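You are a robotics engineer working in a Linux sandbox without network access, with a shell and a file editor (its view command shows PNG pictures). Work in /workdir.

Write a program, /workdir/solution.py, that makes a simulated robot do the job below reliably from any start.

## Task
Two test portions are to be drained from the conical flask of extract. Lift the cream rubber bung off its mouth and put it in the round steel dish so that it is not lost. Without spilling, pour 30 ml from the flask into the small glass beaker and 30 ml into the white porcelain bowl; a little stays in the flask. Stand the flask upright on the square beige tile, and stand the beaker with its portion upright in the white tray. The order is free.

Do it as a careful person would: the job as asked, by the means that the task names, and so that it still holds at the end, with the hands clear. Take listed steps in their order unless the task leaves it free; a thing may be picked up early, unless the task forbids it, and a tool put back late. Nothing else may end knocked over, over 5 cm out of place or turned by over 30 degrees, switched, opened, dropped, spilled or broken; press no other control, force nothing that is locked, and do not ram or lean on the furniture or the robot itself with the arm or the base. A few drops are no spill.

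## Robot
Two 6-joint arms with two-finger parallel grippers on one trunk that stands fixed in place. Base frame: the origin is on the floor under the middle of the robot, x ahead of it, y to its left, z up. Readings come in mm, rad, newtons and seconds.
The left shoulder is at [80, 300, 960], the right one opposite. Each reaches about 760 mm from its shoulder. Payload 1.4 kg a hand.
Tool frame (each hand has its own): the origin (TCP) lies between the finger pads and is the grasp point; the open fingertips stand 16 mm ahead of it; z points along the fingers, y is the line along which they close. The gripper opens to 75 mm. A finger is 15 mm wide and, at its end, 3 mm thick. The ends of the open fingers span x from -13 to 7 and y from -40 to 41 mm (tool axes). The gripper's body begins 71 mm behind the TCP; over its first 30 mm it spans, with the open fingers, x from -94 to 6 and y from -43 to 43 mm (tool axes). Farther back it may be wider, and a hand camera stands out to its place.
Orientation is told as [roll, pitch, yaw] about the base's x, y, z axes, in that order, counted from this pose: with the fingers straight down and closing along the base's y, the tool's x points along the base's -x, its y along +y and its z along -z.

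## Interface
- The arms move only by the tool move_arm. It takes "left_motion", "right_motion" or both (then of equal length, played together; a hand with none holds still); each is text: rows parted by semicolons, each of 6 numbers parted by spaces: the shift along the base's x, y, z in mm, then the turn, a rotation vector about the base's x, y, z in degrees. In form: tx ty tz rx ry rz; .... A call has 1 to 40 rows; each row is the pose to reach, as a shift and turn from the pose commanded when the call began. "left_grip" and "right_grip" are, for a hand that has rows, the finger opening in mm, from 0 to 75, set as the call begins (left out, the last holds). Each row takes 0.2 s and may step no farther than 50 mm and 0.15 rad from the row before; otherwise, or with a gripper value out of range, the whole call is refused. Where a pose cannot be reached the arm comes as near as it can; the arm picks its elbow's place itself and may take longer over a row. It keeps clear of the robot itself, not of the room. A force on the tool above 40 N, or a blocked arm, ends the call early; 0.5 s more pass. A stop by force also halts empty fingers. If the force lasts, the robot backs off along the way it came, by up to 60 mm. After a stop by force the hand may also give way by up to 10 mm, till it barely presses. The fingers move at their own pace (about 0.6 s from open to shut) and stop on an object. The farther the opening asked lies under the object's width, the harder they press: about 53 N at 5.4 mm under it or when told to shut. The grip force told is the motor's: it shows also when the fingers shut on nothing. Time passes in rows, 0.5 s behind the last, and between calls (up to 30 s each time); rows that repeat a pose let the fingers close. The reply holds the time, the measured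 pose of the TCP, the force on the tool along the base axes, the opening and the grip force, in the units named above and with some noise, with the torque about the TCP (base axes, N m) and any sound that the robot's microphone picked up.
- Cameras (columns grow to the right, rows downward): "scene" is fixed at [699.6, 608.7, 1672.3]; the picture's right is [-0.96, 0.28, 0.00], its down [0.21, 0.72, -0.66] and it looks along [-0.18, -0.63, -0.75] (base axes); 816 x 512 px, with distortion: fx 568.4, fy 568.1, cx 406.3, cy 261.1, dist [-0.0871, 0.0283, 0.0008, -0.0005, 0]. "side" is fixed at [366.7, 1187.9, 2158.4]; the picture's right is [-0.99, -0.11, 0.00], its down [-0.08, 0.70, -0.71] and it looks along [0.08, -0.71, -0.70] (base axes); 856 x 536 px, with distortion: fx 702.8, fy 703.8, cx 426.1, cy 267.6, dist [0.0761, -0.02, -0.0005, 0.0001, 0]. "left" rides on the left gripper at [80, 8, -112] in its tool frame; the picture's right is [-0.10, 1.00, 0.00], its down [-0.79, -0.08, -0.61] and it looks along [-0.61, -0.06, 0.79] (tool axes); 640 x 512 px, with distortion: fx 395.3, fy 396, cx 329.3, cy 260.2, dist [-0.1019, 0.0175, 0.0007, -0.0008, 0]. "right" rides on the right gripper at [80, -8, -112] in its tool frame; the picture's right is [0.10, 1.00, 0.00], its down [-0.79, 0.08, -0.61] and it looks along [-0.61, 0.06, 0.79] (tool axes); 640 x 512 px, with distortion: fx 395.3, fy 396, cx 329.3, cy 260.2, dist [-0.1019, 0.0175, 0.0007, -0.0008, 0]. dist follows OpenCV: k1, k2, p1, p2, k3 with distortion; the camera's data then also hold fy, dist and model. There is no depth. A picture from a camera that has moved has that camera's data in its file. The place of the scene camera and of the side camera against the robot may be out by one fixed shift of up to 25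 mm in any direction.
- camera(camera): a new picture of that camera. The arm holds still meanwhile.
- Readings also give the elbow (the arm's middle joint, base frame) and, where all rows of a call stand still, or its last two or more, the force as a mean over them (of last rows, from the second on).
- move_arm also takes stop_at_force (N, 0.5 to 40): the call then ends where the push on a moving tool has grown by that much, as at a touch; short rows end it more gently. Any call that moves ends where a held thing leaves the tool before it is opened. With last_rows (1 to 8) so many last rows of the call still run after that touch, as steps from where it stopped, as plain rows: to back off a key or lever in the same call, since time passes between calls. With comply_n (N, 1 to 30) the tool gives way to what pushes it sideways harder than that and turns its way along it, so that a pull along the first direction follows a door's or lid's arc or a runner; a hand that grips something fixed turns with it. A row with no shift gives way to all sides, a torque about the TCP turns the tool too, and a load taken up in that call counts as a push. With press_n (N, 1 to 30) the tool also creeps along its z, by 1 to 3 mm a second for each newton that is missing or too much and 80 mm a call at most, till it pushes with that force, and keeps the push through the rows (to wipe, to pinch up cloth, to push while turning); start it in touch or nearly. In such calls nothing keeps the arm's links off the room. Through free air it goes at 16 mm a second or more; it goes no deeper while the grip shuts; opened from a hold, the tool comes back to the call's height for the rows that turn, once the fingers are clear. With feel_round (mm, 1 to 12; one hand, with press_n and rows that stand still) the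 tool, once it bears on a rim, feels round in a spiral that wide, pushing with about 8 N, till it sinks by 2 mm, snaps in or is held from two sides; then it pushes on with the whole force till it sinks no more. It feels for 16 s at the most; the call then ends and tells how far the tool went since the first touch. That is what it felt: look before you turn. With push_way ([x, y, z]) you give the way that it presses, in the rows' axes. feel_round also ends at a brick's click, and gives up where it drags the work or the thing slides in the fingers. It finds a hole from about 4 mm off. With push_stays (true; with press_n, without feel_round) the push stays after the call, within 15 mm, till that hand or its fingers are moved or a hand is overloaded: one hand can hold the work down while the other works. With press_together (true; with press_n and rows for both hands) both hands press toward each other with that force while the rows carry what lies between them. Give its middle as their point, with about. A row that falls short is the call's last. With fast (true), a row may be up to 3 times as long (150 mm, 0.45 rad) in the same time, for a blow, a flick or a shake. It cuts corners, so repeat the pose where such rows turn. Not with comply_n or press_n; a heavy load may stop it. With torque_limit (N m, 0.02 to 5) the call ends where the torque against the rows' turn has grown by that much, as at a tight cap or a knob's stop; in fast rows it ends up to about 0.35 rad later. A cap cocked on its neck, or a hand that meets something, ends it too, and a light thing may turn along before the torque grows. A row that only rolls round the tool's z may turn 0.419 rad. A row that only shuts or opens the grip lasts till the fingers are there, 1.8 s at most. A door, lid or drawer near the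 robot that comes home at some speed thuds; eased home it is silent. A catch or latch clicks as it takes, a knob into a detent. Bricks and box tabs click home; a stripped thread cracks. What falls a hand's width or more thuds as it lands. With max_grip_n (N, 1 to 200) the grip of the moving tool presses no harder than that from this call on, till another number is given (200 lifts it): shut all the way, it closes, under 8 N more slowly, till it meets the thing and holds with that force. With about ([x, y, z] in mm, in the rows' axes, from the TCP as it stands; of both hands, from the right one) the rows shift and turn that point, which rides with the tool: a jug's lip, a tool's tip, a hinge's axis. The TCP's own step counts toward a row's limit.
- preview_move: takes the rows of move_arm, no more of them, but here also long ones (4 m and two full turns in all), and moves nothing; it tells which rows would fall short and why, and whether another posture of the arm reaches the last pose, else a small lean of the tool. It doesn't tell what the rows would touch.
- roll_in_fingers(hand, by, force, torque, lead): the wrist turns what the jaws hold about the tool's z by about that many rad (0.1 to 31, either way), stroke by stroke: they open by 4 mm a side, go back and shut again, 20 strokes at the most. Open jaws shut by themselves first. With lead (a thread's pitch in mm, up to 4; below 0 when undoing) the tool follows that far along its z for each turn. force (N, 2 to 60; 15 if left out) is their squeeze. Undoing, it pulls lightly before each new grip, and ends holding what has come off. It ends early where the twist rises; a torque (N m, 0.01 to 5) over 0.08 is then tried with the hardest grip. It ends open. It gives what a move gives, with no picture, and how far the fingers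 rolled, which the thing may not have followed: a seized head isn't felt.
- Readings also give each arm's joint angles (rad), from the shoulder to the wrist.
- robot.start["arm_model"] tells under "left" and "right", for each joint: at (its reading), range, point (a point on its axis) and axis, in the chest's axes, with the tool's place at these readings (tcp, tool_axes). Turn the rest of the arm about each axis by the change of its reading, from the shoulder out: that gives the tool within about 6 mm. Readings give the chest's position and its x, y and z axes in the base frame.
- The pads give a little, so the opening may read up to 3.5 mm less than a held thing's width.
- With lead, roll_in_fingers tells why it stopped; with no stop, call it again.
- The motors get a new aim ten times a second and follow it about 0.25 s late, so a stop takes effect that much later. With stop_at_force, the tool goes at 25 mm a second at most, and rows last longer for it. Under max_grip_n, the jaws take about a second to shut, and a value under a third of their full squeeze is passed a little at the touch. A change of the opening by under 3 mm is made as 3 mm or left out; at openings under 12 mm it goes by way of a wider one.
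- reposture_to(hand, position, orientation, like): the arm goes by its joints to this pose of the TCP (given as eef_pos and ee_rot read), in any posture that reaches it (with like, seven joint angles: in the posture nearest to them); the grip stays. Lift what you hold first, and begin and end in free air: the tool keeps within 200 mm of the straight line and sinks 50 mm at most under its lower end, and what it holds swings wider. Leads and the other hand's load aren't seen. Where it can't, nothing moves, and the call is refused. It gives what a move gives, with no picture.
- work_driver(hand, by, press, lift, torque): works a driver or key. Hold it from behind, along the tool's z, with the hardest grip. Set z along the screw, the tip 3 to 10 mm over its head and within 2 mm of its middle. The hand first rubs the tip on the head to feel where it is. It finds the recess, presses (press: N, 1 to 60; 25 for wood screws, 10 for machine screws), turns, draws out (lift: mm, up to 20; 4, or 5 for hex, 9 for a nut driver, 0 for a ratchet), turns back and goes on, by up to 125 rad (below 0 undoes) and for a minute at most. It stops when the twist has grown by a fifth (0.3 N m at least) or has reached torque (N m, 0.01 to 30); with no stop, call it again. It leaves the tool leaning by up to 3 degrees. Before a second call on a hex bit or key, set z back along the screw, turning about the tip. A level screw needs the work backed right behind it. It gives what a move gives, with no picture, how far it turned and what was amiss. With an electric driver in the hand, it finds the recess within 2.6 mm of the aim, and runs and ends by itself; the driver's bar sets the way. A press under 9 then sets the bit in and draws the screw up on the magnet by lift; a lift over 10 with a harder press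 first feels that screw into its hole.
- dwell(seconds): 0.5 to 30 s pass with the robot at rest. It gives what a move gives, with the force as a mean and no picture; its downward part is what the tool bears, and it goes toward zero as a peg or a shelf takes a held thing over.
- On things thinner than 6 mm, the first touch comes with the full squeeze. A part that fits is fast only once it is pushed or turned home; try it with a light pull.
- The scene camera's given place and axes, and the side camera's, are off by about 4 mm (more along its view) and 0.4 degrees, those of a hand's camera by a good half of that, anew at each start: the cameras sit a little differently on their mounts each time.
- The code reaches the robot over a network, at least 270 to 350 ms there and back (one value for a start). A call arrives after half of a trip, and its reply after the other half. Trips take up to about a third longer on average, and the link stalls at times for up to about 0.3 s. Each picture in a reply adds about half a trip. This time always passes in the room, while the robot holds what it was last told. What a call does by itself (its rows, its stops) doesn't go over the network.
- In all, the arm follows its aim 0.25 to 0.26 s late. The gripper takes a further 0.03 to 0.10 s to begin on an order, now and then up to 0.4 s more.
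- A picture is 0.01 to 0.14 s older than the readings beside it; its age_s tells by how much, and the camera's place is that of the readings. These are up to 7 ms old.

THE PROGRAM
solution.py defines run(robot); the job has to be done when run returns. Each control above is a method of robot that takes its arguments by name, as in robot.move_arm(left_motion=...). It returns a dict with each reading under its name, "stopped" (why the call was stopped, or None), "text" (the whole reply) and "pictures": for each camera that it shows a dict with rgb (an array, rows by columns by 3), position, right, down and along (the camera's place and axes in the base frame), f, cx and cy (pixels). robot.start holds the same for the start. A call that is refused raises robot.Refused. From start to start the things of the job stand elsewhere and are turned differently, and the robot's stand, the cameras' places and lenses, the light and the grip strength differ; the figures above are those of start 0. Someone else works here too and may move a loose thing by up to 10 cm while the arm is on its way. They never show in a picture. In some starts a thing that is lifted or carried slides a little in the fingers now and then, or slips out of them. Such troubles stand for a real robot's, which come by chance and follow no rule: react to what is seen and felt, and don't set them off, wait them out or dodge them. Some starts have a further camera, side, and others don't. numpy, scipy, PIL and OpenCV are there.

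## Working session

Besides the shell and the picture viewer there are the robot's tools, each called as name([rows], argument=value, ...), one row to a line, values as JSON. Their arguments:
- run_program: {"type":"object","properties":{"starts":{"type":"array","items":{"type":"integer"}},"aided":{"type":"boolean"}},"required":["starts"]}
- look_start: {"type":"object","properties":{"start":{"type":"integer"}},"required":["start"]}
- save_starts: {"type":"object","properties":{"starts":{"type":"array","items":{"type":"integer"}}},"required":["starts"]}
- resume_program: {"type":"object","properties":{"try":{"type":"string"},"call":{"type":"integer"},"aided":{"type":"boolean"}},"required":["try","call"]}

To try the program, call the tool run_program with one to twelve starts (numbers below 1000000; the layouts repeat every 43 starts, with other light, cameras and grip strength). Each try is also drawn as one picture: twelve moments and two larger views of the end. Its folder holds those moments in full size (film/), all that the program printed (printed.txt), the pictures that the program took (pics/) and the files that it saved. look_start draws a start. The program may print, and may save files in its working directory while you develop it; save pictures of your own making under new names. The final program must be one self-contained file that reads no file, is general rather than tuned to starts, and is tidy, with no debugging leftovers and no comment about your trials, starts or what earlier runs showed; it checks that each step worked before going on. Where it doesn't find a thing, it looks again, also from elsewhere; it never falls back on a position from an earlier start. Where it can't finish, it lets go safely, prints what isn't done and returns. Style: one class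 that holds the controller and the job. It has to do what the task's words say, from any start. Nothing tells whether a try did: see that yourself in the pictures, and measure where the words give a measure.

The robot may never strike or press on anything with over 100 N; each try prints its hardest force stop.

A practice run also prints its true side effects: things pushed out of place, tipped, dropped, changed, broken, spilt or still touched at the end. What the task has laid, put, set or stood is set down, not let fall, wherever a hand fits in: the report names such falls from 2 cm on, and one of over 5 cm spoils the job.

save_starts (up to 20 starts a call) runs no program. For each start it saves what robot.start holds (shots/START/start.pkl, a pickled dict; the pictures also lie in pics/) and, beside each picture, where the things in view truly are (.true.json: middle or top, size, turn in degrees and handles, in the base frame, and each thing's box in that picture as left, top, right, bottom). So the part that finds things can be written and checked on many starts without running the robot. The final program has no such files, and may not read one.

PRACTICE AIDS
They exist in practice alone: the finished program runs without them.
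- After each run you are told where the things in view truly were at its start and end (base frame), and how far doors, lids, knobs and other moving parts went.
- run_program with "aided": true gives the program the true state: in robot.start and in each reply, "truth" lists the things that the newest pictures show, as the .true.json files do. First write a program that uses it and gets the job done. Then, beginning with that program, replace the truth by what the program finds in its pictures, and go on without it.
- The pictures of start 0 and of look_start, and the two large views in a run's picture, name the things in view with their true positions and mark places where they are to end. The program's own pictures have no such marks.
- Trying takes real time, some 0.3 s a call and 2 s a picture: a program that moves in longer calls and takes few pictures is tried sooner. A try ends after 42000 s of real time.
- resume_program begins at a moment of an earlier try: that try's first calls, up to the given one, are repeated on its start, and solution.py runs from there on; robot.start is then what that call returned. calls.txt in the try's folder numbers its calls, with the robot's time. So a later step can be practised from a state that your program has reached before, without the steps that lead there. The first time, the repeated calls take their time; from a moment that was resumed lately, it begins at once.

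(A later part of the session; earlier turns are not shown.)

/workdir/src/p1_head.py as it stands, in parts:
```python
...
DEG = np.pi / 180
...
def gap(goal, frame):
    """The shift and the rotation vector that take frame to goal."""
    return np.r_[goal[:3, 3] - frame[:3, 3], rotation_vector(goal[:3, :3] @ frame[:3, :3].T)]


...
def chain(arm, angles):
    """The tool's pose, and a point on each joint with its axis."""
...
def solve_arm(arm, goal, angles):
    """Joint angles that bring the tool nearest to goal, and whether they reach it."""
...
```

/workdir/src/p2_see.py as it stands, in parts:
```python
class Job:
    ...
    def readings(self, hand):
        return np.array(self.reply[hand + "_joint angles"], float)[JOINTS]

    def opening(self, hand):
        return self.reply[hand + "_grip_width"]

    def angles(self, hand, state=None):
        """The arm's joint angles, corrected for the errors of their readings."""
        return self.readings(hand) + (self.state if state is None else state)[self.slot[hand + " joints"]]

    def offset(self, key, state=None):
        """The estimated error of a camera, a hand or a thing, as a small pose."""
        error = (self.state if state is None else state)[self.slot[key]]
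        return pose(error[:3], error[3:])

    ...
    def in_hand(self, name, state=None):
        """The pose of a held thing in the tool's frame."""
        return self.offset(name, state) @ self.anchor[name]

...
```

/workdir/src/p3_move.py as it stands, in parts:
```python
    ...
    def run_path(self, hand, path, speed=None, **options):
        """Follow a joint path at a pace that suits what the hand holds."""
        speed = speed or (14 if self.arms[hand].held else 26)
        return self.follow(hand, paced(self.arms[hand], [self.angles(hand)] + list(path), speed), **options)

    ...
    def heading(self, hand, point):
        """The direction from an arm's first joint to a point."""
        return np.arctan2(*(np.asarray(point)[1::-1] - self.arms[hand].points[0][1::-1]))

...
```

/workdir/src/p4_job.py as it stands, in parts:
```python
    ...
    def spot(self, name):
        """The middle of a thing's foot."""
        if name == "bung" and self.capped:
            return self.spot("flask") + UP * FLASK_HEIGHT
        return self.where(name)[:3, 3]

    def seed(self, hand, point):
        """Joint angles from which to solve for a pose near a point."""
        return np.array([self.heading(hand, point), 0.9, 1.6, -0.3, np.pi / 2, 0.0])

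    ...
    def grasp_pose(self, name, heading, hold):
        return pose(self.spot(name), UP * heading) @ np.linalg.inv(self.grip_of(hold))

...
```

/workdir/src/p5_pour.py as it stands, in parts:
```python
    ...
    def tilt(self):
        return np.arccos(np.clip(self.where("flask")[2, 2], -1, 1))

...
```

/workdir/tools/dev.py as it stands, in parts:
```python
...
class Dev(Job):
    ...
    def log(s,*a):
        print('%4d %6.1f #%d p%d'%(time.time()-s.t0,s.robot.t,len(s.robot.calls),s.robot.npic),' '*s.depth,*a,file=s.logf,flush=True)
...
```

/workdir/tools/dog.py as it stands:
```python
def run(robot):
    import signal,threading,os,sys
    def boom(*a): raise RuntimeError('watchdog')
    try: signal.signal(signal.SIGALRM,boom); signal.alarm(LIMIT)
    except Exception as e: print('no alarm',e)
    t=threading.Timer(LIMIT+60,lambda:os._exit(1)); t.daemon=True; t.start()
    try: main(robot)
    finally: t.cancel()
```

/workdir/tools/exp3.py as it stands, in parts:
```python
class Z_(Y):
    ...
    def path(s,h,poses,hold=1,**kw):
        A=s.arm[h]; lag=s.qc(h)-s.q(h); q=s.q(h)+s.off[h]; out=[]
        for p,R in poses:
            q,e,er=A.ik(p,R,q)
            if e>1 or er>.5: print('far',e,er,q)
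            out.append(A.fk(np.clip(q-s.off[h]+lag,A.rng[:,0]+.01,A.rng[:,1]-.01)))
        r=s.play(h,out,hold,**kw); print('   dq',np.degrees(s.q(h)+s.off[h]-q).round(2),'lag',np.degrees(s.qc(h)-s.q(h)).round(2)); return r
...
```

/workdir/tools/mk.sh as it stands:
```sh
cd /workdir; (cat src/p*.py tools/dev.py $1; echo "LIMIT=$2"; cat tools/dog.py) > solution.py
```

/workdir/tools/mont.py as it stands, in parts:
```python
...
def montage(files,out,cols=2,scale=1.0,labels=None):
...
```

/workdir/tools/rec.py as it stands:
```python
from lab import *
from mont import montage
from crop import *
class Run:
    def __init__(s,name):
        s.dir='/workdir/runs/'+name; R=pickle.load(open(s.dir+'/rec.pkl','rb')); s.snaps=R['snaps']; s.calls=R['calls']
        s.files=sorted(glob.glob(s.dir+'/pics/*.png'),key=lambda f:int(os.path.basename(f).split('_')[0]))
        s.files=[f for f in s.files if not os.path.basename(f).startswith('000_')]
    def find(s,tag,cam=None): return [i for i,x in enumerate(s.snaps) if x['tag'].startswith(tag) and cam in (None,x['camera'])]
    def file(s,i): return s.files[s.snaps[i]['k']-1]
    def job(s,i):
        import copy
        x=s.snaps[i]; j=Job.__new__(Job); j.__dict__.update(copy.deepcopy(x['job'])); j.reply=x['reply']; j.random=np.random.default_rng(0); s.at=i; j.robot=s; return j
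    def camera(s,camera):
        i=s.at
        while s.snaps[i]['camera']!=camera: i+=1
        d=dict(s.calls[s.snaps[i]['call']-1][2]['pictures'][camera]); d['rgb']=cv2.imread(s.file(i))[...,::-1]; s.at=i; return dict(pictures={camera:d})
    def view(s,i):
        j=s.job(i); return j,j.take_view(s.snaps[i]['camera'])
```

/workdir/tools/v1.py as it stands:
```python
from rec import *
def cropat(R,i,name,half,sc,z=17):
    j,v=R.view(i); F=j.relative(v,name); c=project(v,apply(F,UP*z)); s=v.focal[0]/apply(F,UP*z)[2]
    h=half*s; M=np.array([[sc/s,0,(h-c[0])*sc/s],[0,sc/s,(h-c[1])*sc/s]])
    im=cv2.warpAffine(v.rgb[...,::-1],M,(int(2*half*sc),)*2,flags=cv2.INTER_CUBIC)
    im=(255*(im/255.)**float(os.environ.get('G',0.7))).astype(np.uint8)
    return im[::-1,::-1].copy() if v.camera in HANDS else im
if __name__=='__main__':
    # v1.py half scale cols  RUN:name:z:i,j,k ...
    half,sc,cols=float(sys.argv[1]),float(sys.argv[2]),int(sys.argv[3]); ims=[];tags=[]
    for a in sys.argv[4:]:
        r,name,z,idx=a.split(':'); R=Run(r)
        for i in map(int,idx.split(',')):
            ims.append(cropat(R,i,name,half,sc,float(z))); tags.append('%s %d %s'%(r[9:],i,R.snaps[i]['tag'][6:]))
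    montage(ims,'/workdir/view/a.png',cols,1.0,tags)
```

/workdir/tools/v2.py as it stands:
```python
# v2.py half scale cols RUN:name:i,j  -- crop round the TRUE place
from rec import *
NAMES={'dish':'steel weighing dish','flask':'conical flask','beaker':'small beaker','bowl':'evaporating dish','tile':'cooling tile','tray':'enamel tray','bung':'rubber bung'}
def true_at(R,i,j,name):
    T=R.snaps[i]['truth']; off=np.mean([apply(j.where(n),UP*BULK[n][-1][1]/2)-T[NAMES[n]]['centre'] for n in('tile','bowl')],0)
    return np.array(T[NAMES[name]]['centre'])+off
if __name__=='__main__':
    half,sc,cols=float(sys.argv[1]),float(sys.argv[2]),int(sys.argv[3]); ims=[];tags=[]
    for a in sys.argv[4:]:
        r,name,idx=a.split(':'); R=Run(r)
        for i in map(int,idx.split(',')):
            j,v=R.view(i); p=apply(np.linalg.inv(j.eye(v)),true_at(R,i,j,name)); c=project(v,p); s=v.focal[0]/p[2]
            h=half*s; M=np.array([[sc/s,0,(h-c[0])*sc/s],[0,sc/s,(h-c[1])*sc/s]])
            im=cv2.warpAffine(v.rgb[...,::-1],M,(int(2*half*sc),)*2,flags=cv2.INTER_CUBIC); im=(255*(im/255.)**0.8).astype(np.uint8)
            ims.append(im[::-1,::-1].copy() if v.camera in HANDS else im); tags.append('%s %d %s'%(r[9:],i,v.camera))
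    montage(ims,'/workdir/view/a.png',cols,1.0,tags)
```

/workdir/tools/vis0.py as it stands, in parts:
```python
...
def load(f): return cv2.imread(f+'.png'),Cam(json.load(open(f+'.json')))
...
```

```bash
cd /workdir; sed -n '328,345p' runs/017_start74/log.txt | cut -c1-220; cat tools/t4.py; cd tools; export OMP_NUM_THREADS=1; python3 v2.py 110 1.4 4 017_start74:flask:277,278,279,280
```

```text
3731  717.1 #424 p276    GAUGE bowl 0.3/1 31.3 est 29.3 snap 275 
3745  717.1 #425 p277    GAUGE bowl 0.3/1 31.3 est 29.3 snap 276 
3829  723.1 #426 p277    travel left -> True [329, 284, 1026] dip 52 w 75.1 err [0.6, 0.5, -1.5] 0.5
3829  723.1 #426 p277   pour bowl -> True 
3967  729.3 #427 p277    travel right -> True [693, -37, 960] dip 18 w 36.6 err [-1.8, -0.0, -7.4] 1.1
4017  729.3 #431 p281    look lr  try[-16,6,2] tie[-4,9,1] bol[-7,3,1] dih[-3,6,1] flk[-8,32,-6] tilt 1.0/0 ber[-9,3,2] | try 0.80 tie 0.80 bol 0.65 dih 0.70 flk 0.23 ber 0.52 slip 0.2
4105  735.8 #432 p281     straight right -> True [697, -34, 919] dip 19 w 36.6 err [0.7, -0.1, -0.1] 0.2
4140  735.8 #435 p284     look r  try[-16,5,2] tie[-4,9,1] bol[-7,3,1] dih[-3,6,1] flk[-10,34,-8] tilt 1.0/1 ber[-9,3,2] | try 0.87 tie 0.48 bol 0.67 dih 0.60 flk 0.36 ber 0.39 slip 0.2
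4195  740.0 #436 p284     settle right -> 0.9 [698, -34, 915] dip 18 w 36.6 err [-0.6, 0.3, 0.1] 0.4
4262  743.1 #437 p284     straight right -> True [696, -34, 902] dip 19 w 36.6 err [1.7, 0.1, 5.0] 0.7
4301  745.2 #438 p284     grip right -> 74.7 [696, -34, 902] dip 19 w 74.7
4372  748.8 #439 p284     straight right -> True [643, -60, 929] dip 20 w 74.7 err [-0.3, 3.1, 5.2] 0.6
4372  748.8 #439 p284    lower right tile -> True [643, -60, 929] dip 20 w 74.7
4372  748.8 #439 p284   stand right tile -> True [643, -60, 929] dip 20 w 74.7
4372  748.8 #439 p284   travel right -> False [643, -60, 929] dip 20 w 74.7 err [-30.3, -0.9, 43.0] 37.4
4431  752.0 #440 p284   travel right -> True [558, -85, 982] dip 49 w 74.7 err [-0.5, 1.5, 0.5] 0.3
4469  752.0 #443 p287   look r  try[-16,5,2] tie[-4,10,1] bol[-7,3,1] dih[-3,7,2] flk[-2,12,1] ber[-9,3,2] | try 0.84 tie 0.76 bol 0.61 dih 0.62 flk 0.60 ber 0.39
4469  752.0 #443 p287  carry right flask -> None [561, -101, 994] dip 48 w 74.7
from v1 import *
R=Run(sys.argv[1]); ims=[]; tags=[]; name=sys.argv[2]
for i in map(int,sys.argv[3].split(',')):
    j,v=R.view(i); F=j.relative(v,name); z=BULK[name][-1][1]/2; c=project(v,apply(F,UP*z)); s=v.focal[0]/apply(F,UP*z)[2]; half=100; sc=1.6; h=half*s
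    im=cropat(R,i,name,half,sc,z)
    if v.camera in HANDS: im=im[::-1,::-1].copy()
    P,N,K=j.outline(v,name,F); px=project(v,P); vis=sample(v.clear,px)
    for p,o in zip(px,vis): q=(p-c+h)*sc/s; cv2.circle(im,(int(q[0]),int(q[1])),1,(0,255,0) if o>.5 else (0,0,255),-1)
    ims.append(im[::-1,::-1].copy() if v.camera in HANDS else im); tags.append('%d %s'%(i,v.camera))
montage(ims,'/workdir/view/a.png',4,1.0,tags)
```

View /workdir/view/a.png

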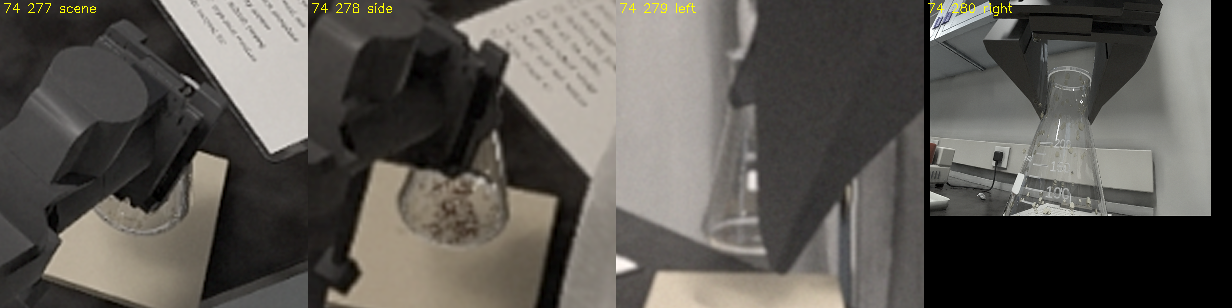

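```bash
cd /workdir/tools; export OMP_NUM_THREADS=1 OPENBLAS_NUM_THREADS=1; cat > q4.py <<'EOF'
from v2 import *
R=Run('017_start68'); j=R.job(46); a=j.arms['left']
print(a.limits.round(2).tolist()); print(a.points.round(0).tolist())
for e in (0.2,0.25,0.3,0.35,0.4,0.45,0.5,0.57,0.7):
    q=np.array([0,1.2,e,0,np.pi/2,0]); T,P,_=chain(a,q); print(e,np.linalg.norm(P[3]-P[1]).round(1),np.linalg.norm(T[:3,3]-P[3]).round(1),end='; ')
print()
for i in (40,43,46):
    j=R.job(i); print(i,np.degrees(j.state[j.slot['left joints']]).round(1),j.state[j.slot['left']].round(1)[:3],j.readings('left').round(3),j.arms['left'].aim.round(3))
    for sh in (9,11,13):
        g=j.grasp_pose('flask',j.heading('left',j.spot('flask')),(123,sh,0)); j.arms['left'].limits[2,0]=0.2
        q,ok=solve_arm(j.arms['left'],g@np.linalg.inv(j.offset('left')),j.seed('left',g[:3,3])); print('  ',sh,ok,q.round(3),(q-j.state[j.slot['left joints']])[2].round(3))
# smallest elbow reading ever, and out-of-reach replies
for d in sorted(glob.glob('/workdir/runs/*')):
    try: C=pickle.load(open(d+'/rec.pkl','rb'))['calls']
    except Exception: continue
    m=min([min(c[2]['left_joint angles'][3],c[2]['right_joint angles'][3]) for c in C if 'left_joint angles' in c[2]] or [9])
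    o=[(round(c[2][k.split()[0]+'_joint angles'][3],2)) for c in C for k in c[2] if 'out of reach' in k]
    if m<0.52 or o: print(os.path.basename(d),m,o[:5],end='; ')
EOF
python3 q4.py; grep -l -i 'reach' ../runs/00*/printed.txt ../runs/00*/log.txt 2>/dev/null | head
```

```text
[[-2.55, 2.99], [-1.51, 2.03], [0.45, 3.02], [-1.51, 1.51], [0.06, 3.08], [-2.03, 2.03]]
[[60.0, 300.0, 919.0], [80.0, 300.0, 960.0], [199.0, 301.0, 1196.0], [441.0, 302.0, 1126.0], [480.0, 302.0, 1051.0], [440.0, 302.0, 1016.0]]
0.2 516.1 244.3; 0.25 516.2 244.3; 0.3 516.0 244.3; 0.35 515.5 244.3; 0.4 514.6 244.3; 0.45 513.4 244.3; 0.5 511.9 244.3; 0.57 509.2 244.3; 0.7 502.7 244.3; 
40 [-1.   0.2 -0.1 -1.6 -2.7  0.1] [ 1.5  0.5 -3.3] [ 0.274  1.038  1.276 -0.71   1.614 -0.009] [ 0.272  1.053  1.266 -0.721  1.613 -0.007]
   9 True [ 0.257  1.434  0.528 -0.387  1.572 -0.   ] 0.53
   11 True [ 0.257  1.41   0.577 -0.412  1.572 -0.   ] 0.579
   13 True [ 0.257  1.388  0.62  -0.434  1.572 -0.   ] 0.623
43 [-0.8  0.1  0.  -1.8 -2.8 -0. ] [ 0.9  0.  -4.1] [ 0.269  1.274  0.852 -0.524  1.62  -0.002] [ 0.266  1.286  0.846 -0.519  1.625  0.005]
   9 True [ 0.256  1.449  0.499 -0.373  1.571 -0.   ] 0.498
   11 True [ 0.256  1.423  0.553 -0.4    1.571 -0.   ] 0.552
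   13 True [ 0.256  1.4    0.599 -0.424  1.571 -0.   ] 0.598
46 [-0.7  0.4  0.3 -1.9 -2.8  0.1] [ 0.3 -0.  -6. ] [0.283 0.757 0.775 0.922 1.628 0.007] [0.287 0.763 0.769 0.929 1.635 0.015]
   9 True [ 0.256  1.49   0.415 -0.331  1.571 -0.   ] 0.41
   11 True [ 0.256  1.454  0.49  -0.369  1.571 -0.   ] 0.485
   13 True [ 0.256  1.427  0.545 -0.398  1.571 -0.   ] 0.54
010_start0 0.862 [1.08]; 010_start18 0.915 [1.57]; 010_start20 0.562 [1.17]; 010_start24 0.585 [0.92]; 010_start34 0.723 [1.21]; 011_start1 0.513 []; 012_start13 0.503 []; 012_start25 0.503 []; 012_start31 0.426 []; 016_start48 0.492 []; 016_start54 0.504 []; 016_start57 0.45 []; 017_start56 0.475 []; 017_start64 0.513 []; 017_start71 0.691 [1.98]; 017_start88 0.483 []; ../runs/003_start0/printed.txt
../runs/004_start0/printed.txt
../runs/007_start0/printed.txt
```

```bash
cd /workdir; for d in runs/017_* runs/016_*; do grep 'GAUGE bowl' $d/log.txt | awk -v d=${d#runs/} 'BEGIN{printf "%s: ",substr(d,10)} {split($7,a,"/"); if (a[1]!=p && (a[1]-p>0.25 || p-a[1]>5)) {printf "[%s/%s] ",a[1],a[2]; p=a[1]}; printf "%.0f ",$8} END{print ""}' | grep '\['; done
```

```text
55: [98.1/98] 2 0 1 [100.3/100] 5 8 9 [102.1/102] 19 25 [0.3/1] 32 32 32 
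56: [97.7/98] 3 1 3 [99.9/100] 8 14 12 [101.6/102] 22 23 [0.6/1] 33 33 33 
64: [98.6/98] 4 0 6 [100.6/101] 11 14 13 [101.9/102] 27 [0.4/0] 30 30 30 
69: [98.8/98] 0 0 4 [100.6/100] 7 6 10 [103.2/103] 26 21 [0.1/0] 32 32 32 
73: [97.3/99] 2 2 2 [99.4/101] 5 11 14 [101.3/103] 20 24 [0.5/2] 32 32 32 
74: [99.0/99] 2 6 3 [101.0/101] 14 22 15 [102.0/102] 26 [0.3/1] 31 31 31 
76: [101.0/101] 13 8 20 [103.2/104] 25 32 [0.3/2] 35 35 35 
78: [98.2/97] 0 0 0 [100.2/99] 4 3 4 [102.1/101] 0 7 19 [103.4/103] 26 [0.1/1] 33 33 33 
81: [97.2/97] 0 0 1 [99.3/99] 0 9 8 [101.3/101] 17 23 22 [0.2/0] 31 31 31 
88: [100.5/100] 5 8 8 [102.6/103] 17 24 22 [0.9/1] 32 32 32 
47: [99.3/98] 0 0 0 [101.2/100] 0 10 10 [103.7/102] 19 12 13 [104.0/102] 32 [0.3/1] 32 32 32 
48: [100.4/98] 0 4 2 [102.4/100] 6 7 9 [104.5/102] 19 21 24 [0.2/2] 31 31 31 
50: [99.0/98] 2 1 4 [101.4/101] 5 10 12 [103.1/102] 27 19 28 [1.0/1] 32 32 32 
53: [96.9/98] 0 1 7 [98.7/100] 7 8 11 [101.1/102] 22 24 [0.2/1] 32 31 32 
54: [98.5/98] 0 0 0 [100.6/100] 7 9 8 [102.8/102] 21 26 [0.2/0] 32 32 31 
57: [97.9/98] 0 0 3 [99.8/100] 9 4 14 [102.0/102] 19 14 25 [0.3/1] 32 32 32 
59: [100.1/99] 9 2 2 [102.0/101] 13 18 14 [103.2/102] 25 [0.3/3] 33 33 33 
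66: [97.6/98] 0 5 0 [99.6/100] 2 11 9 [101.5/102] 12 19 19 [102.2/102] 23 [0.0/0] 31 31 31 
```

```bash
cd /workdir/tools; export OMP_NUM_THREADS=1 OPENBLAS_NUM_THREADS=1; cat > q5.py <<'EOF'
from v2 import *
import re
for d in sorted(glob.glob('/workdir/runs/01[67]_*')):
    R=Run(os.path.basename(d)); sides=[round(float(x)/DEG) for x in re.findall(r'side=([-\d.]+)',open(d+'/log.txt').read())]
    last=None; out=[]
    for i,s in enumerate(R.snaps):
        if s['tag'].startswith('gauge') and not R.snaps[i-1]['tag']:
            j=R.job(i); a=j.arms['right']; G=np.linalg.inv(a.grip); c=gap(np.linalg.inv(j.in_hand('flask')),G)
            out.append('%s hold(%.0f,%.0f,%.0f) w%.1f F%.0f d%s r%s'%(s['tag'][6:8],G[2,3],-G[0,3],-np.degrees(np.arcsin(G[2,2])),j.opening('right'),j.reply['right_finger_force'],c[:3].round().astype(int).tolist(),np.degrees(c[3:]).round().astype(int).tolist()))
    if out: print(d[-2:],sides,*out)
EOF
python3 q5.py | sed 's/, /,/g'; for s in 76 88; do grep -A14 'take_position beaker' ../runs/017_start$s/log.txt | grep 'look\|tip' | sed 's/look .*flk\[/look flk[/; s/| .*flk/| flk/' | cut -c1-150; grep 'GAUGE beaker' ../runs/017_start$s/log.txt | awk '{printf "%s:%s ",$7,$8}'; echo; done
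```

```text
47 [40,40] be hold(110,4,26) w36.8 F52 d[-2,0,0] r[0,-1,0] bo hold(110,4,26) w36.8 F51 d[-3,0,0] r[1,0,0]
48 [70,50] be hold(120,10,0) w36.7 F51 d[0,0,-3] r[0,0,0] be hold(120,10,0) w35.8 F46 d[0,0,-5] r[0,3,0] bo hold(120,10,0) w35.8 F46 d[-2,0,-5] r[0,4,0]
50 [50,50] be hold(112,4,26) w36.9 F59 d[-3,0,0] r[-1,-3,0] bo hold(112,4,26) w36.9 F59 d[-2,0,0] r[0,0,0]
53 [40,50] be hold(108,4,18) w37.0 F55 d[0,0,1] r[0,2,0] bo hold(108,4,18) w37.0 F55 d[-1,0,2] r[-1,1,0]
54 [40,60] be hold(110,4,18) w37.1 F59 d[-1,0,0] r[0,-1,0] bo hold(110,4,18) w36.5 F57 d[0,0,0] r[0,3,0]
57 [60,50] be hold(112,3,26) w36.7 F57 d[1,0,-1] r[0,0,0] bo hold(112,3,26) w36.7 F57 d[-1,0,-1] r[0,2,0]
59 [70,50] be hold(123,8,11) w37.8 F56 d[2,0,2] r[1,3,0] bo hold(123,8,11) w37.4 F56 d[0,0,0] r[1,5,0]
66 [60,60] be hold(108,6,10) w37.2 F52 d[-4,0,-2] r[-1,1,0] bo hold(108,6,10) w37.0 F51 d[-3,0,-2] r[0,0,0]
55 [40,50] be hold(117,7,2) w35.8 F51 d[-6,0,-4] r[1,1,0] bo hold(117,7,2) w35.6 F50 d[-6,0,-4] r[0,0,0]
56 [40,70] be hold(110,7,10) w35.8 F47 d[-6,0,2] r[0,-2,0] bo hold(110,7,10) w35.8 F47 d[-7,0,0] r[0,0,0]
64 [40,50] be hold(109,5,18) w37.2 F58 d[-2,0,-1] r[0,-1,0] bo hold(109,5,18) w37.0 F57 d[-3,0,-1] r[0,-1,0]
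69 [70,40] be hold(110,6,10) w36.7 F59 d[-2,-1,-3] r[-1,-1,0] bo hold(110,6,10) w36.4 F59 d[-2,-1,-2] r[-1,0,0]
73 [40,40] be hold(109,4,18) w37.0 F59 d[-3,0,0] r[-1,0,0] bo hold(109,4,18) w36.7 F58 d[-4,0,-2] r[-1,0,0]
74 [70,70,70,60,50] be hold(118,8,3) w35.1 F53 d[-7,0,-6] r[0,-1,0] bo hold(111,4,18) w36.6 F58 d[-1,0,-1] r[0,1,0]
76 [40,60] be hold(105,6,19) w38.5 F53 d[2,0,-2] r[0,-2,0] bo hold(105,6,19) w38.4 F52 d[2,-1,-2] r[0,4,0]
78 [50,50] be hold(109,5,18) w36.2 F47 d[6,0,-1] r[0,3,0] bo hold(109,5,18) w36.0 F46 d[4,0,-3] r[-1,3,0]
81 [60,50] be hold(109,4,18) w37.0 F52 d[-3,0,-2] r[0,0,0] bo hold(109,4,18) w37.0 F51 d[-1,0,0] r[0,-2,0]
88 [50,60] be hold(107,4,26) w37.0 F54 d[0,0,1] r[1,2,0] bo hold(107,4,26) w35.2 F57 d[9,-1,3] r[1,10,-1]
 590  211.6 #132 p81    tip -> True 
 597  211.6 #136 p85    look flk[2,-3,-2] tilt 61.3/60 ber[6,-6,1] try[6,-6,1] dih[5,-4,0] | flk 0.64 ber 0.77 try 0.69 dih 0.58 slip 0.4
 604  217.4 #137 p85    tip -> True 
 611  217.4 #141 p89    look flk[4,-3,-2] tilt 77.3/76 ber[6,-6,1] try[6,-6,1] dih[6,-5,0] | flk 0.62 ber 0.76 try 0.71 dih 0.58 slip 0.3
 681  222.9 #142 p89    tip -> True 
90.8/89:0.0 90.8/89:0.0 90.8/89:0.0 92.5/90:0.0 92.5/90:0.0 92.5/90:0.0 93.9/92:0.0 93.9/92:0.0 93.9/92:0.0 95.1/93:0.0 95.1/93:18.6 95.1/93:14.5 96.7/94:24.6 96.7/94:16.8 96.7/94:27.3 97.0/94:23.0 97.0/94:24.7 97.0/94:24.7 98.0/95:27.2 98.0/95:27.8 98.0/95:28.2 98.4/96:27.1 98.4/96:28.6 98.4/96:28.3 98.5/95:28.5 98.5/95:28.4 98.5/95:31.3 0.0/4:29.0 0.0/4:29.2 0.0/4:29.4 
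 577  250.7 #154 p94    tip -> True 
 585  250.7 #158 p98    look flk[4,4,2] tilt 59.7/61 dih[2,0,2] ber[3,0,3] | flk 0.71 dih 0.49 ber 0.74 slip 0.3
 594  257.3 #159 p98    tip -> True 
 603  257.3 #163 p102    look flk[4,2,3] tilt 78.7/79 dih[2,0,1] ber[3,1,2] | flk 0.72 dih 0.52 ber 0.72 slip 0.2
 688  263.2 #164 p102    tip -> True 
90.9/91:0.0 90.9/91:0.0 90.9/91:0.0 92.8/91:0.0 92.8/91:0.0 92.8/91:0.0 94.0/91:0.0 94.0/91:0.0 94.0/91:0.0 95.2/92:16.6 95.2/92:16.3 95.2/92:17.0 97.1/94:19.5 97.1/94:0.0 97.1/94:22.9 97.9/95:28.1 97.9/95:25.9 97.9/95:27.8 98.1/95:30.6 98.1/95:31.5 98.1/95:29.0 98.4/95:31.4 0.3/7:29.8 0.3/7:29.8 0.3/7:29.9 
```

```bash
cd /workdir/tools; export OMP_NUM_THREADS=1 OPENBLAS_NUM_THREADS=1; cat > q6.py <<'EOF'
from v2 import *
ims=[];tags=[]
for r,lo,hi in (('017_start55',60,999),('017_start56',145,999),('017_start74',176,230)):
    R=Run(r); idx=[i for i,s in enumerate(R.snaps) if s['camera']=='right' and s['job']['arms']['right'].held=='flask' and lo<i<hi]
    print(r,[(i,round(R.job(i).tilt()/DEG),R.snaps[i]['reply']['right_grip_width']) for i in idx])
    for i in (idx[0],idx[2],idx[4],idx[8],idx[-1]):
        im=cv2.imread(R.file(i))[60:460,190:450]; ims.append(im[::-1,::-1].copy()); tags.append('%s %d'%(r[-2:],i))
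montage(ims,'/workdir/view/a.png',5,0.85,tags)
EOF
python3 q6.py
```

```text
017_start55 [(72, 1, 35.8), (76, 0, 35.8), (80, 0, 35.8), (84, 61, 35.8), (88, 78, 35.8), (111, 0, 35.7), (115, 2, 35.7), (119, 68, 35.7), (123, 84, 35.7), (138, 1, 35.6), (141, 0, 35.6)]
017_start56 [(155, 0, 36.5), (159, 0, 36.5), (163, 1, 36.5), (167, 62, 35.8), (171, 78, 35.8), (192, 0, 35.8), (196, 0, 35.8), (200, 67, 35.8), (204, 84, 35.8), (219, 0, 35.5), (222, 0, 35.5)]
017_start74 [(178, 0, 35.9), (182, 1, 35.1), (186, 1, 35.1), (190, 62, 35.1), (194, 77, 35.1), (217, 0, 34.8), (221, 1, 34.8), (225, 68, 34.8), (229, 0, 34.8)]
```

View /workdir/view/a.png

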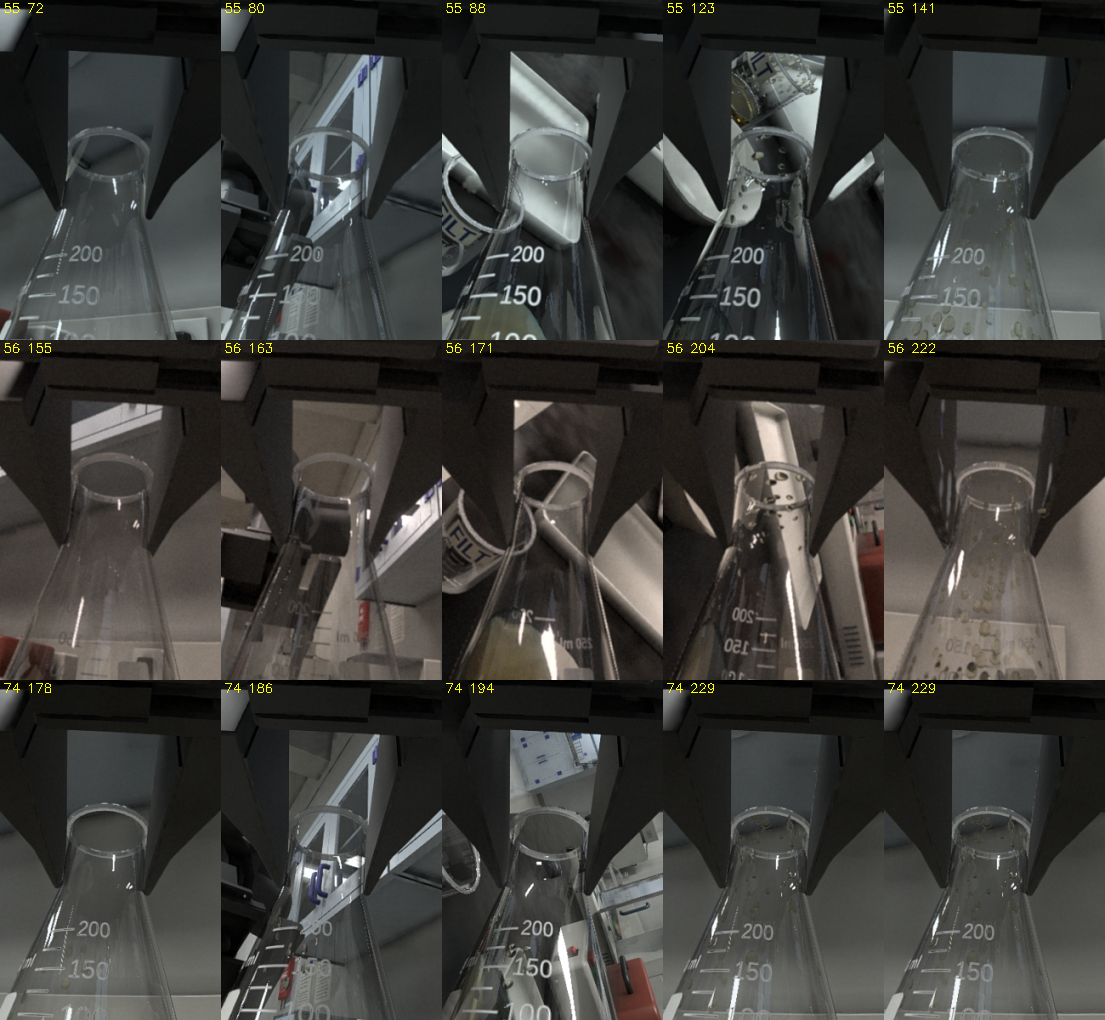

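```bash
cd /workdir; grep -i -m4 'reach' runs/003_start0/printed.txt runs/004_start0/printed.txt runs/007_start0/printed.txt | cut -c1-330
cat > tools/x_reach.py <<'EOF'
def script(j):
    a=j.arms['left']; a.limits[2,0]=0.26
    for e in (0.6,0.45,0.40,0.36,0.32,0.28):
        q=np.array([-0.2,1.0,e,-0.2,np.pi/2,0.0])
        ok=j.run_path('left',np.linspace(j.angles('left'),q,20)[1:])
        print(e,ok,j.readings('left').round(3),a.aim.round(3),[k for k in j.reply if 'reach' in k])
EOF
bash tools/mk.sh tools/x_reach.py 600
```

```text
runs/003_start0/printed.txt:right hand out of reach, approached as far as the arm can: row 5 (row 5: joint 4 at its end (1 is at the shoulder); short by 21.0 mm and 0.0 rad)
runs/003_start0/printed.txt:dict_keys(['stopped', 'text', 't', 'left_eef_pos', 'left_ee_rot', 'left_contact_force', 'left_moment', 'left_grip_width', 'left_finger_force', 'left_joint angles', 'left_elbow', 'right_eef_pos', 'right_ee_rot', 'right_contact_force', 'right_moment', 'right_grip_width', 'right_finger_force', 'right_joi
runs/004_start0/printed.txt:UNREACHABLE right [515.28261803 -39.39066767 880.93852416] 100.7945222114891 3.974670653928623 [0.5186648  1.42524346 0.25       1.53589    1.57065593 0.01435013]
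runs/004_start0/printed.txt:UNREACHABLE right [669.56205659 -72.61165625 984.69537183] 14.872963199821163 1.4627678025494044 [0.35925543 1.16262398 0.25       0.8820551  1.58174795 0.00924498]
runs/004_start0/printed.txt:UNREACHABLE left [569.06474458  71.01482119 900.35223992] 94.32119865231277 12.252653221494407 [0.42268458 1.33746879 0.25       1.5062364  1.57439455 0.01384261]
runs/007_start0/printed.txt:go right t 88.4 cmd [610.8  57.4 932. ] err [ 3.5 -2.7 30.2] [13.18  7.43 -7.39] q [0.618, 0.909, 0.0, 0.876, 0.461, 1.527, -1.124] F [3.3, 1.0, 2.5] w 36.3 53.1 None [('right hand out of reach, approached as far as the arm can', 'row 34 (row 34: the arm would meet the other arm; short by 4.0 mm and 0
runs/007_start0/printed.txt:go right t 90.6 cmd [592.7  51.4 867.5] err [21.6  3.3 94.7] [ 32.11  12.88 -18.26] q [0.618, 0.909, 0.0, 0.876, 0.461, 1.527, -1.124] F [4.7, 2.1, 2.7] w 36.3 52.6 None [('right hand out of reach, approached as far as the arm can', 'row 2 (row 2: the arm would meet the other arm; short by 3.0 mm and 
runs/007_start0/printed.txt:go right t 95.8 cmd [563.6  41.3 818.1] err [ 50.7  13.4 144.1] [ 52.09  18.23 -29.4 ] q [0.618, 0.909, 0.0, 0.876, 0.461, 1.527, -1.124] F [4.1, 1.0, 3.0] w 36.3 52.2 None [('right hand out of reach, approached as far as the arm can', 'row 3 (row 3: the arm would meet the other arm; short by 5.0 mm a
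runs/007_start0/printed.txt:go right t 97.3 cmd [559.7  38.7 811.4] err [ 54.7  15.6 149.6] [ 53.22  18.07 -29.35] q [0.618, 0.909, 0.0, 0.881, 0.456, 1.529, -1.126] F [4.3, 0.7, 2.5] w 36.3 52.9 None [('right hand out of reach, approached as far as the arm can', 'row 3 (row 3: the arm would meet the other arm; short by 5.0 mm a
```

run_program(starts=[0], aided=true)

```text
start 0: the program ran to its end; ended at 17 s after 6 calls; force stops 0; side effects: none; picture: runs/018_start0/film.png
truly, at the start (base frame, mm): rubber bung middle [719.0, -63.0, 939.0], turned -20.0 degrees; steel weighing dish middle [492.0, -269.0, 805.0], turned 89.0 degrees; conical flask middle [720.0, -63.0, 857.0], turned -20.0 degrees; small beaker middle [580.0, 75.0, 824.0], turned -83.0 degrees; evaporating dish middle [509.0, -52.0, 805.0], turned -70.0 degrees; cooling tile middle [693.0, -253.0, 794.0], turned -158.0 degrees; enamel tray middle [714.0, 233.0, 799.0], turned -174.0 degrees; moisture analyser power switch middle [676.0, 390.0, 833.0], turned to -0.0 degrees (shut 0.0, open 24.0); moisture analyser stop key middle [697.0, 395.0, 865.0], slid to -0.0 (shut 0.0, open 3.0); moisture analyser start key middle [720.0, 395.0, 865.0], slid to -0.0 (shut 0.0, open 3.0); weighing left drawer middle [625.0, 327.0, 576.0], slid to 0.0 (shut 0.0, open 360.0)
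truly, at the end (base frame, mm): rubber bung middle [719.0, -63.0, 939.0], turned -20.0 degrees; steel weighing dish middle [492.0, -269.0, 805.0], turned 89.0 degrees; conical flask middle [720.0, -63.0, 857.0], turned -20.0 degrees; small beaker middle [580.0, 75.0, 824.0], turned -83.0 degrees; evaporating dish middle [509.0, -52.0, 805.0], turned -70.0 degrees; cooling tile middle [693.0, -253.0, 794.0], turned -158.0 degrees; enamel tray middle [714.0, 233.0, 799.0], turned -174.0 degrees; stoppered volumetric flask middle [993.0, 290.0, 1523.0], turned -93.0 degrees; stoppered volumetric flask middle [993.0, 186.0, 1523.0], turned -99.0 degrees; beaker middle [991.0, 712.0, 1498.0], turned -79.0 degrees; moisture analyser lid middle [857.0, 450.0, 913.0], turned to -0.0 degrees (shut 0.0, open 85.0)
truly, parts that move: moisture analyser power switch turns from 0 (shut) to 24 (open) degrees: -0 at the start, -0 to -0 on the way, -0 at the end; moisture analyser stop key slides from 0 (shut) to 3 (open) mm: -0 at the start, -0 to -0 on the way, -0 at the end; moisture analyser start key slides from 0 (shut) to 3 (open) mm: -0 at the start, -0 to -0 on the way, -0 at the end; weighing left drawer slides from 0 (shut) to 360 (open) mm: 0 at the start, 0 to 0 on the way, 0 at the end; moisture analyser lid turns from 0 (shut) to 85 (open) degrees: -0 at the start, -0 to -0 on the way, -0 at the end
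0.6 True [-0.199  1.004  0.585 -0.199  1.564  0.003] [-0.203  1.011  0.591 -0.207  1.565  0.005] []
0.45 True [-0.201  0.997  0.433 -0.199  1.574 -0.002] [-0.204  0.995  0.441 -0.208  1.576 -0.005] []
0.4 True [-0.199  0.998  0.412 -0.216  1.564  0.   ] [-0.2    1.007  0.391 -0.209  1.565  0.003] []
0.36 True [-0.201  1.016  0.337 -0.18   1.576  0.002] [-0.203  1.011  0.34  -0.193  1.576  0.003] []
0.32 True [-0.202  1.054  0.223 -0.154  1.569 -0.003] [-0.199  0.989  0.311 -0.212  1.565 -0.005] []
0.28 True [-0.197  1.07   0.086 -0.124  1.571  0.003] [-0.197  0.94   0.36  -0.253  1.572  0.005] []
```

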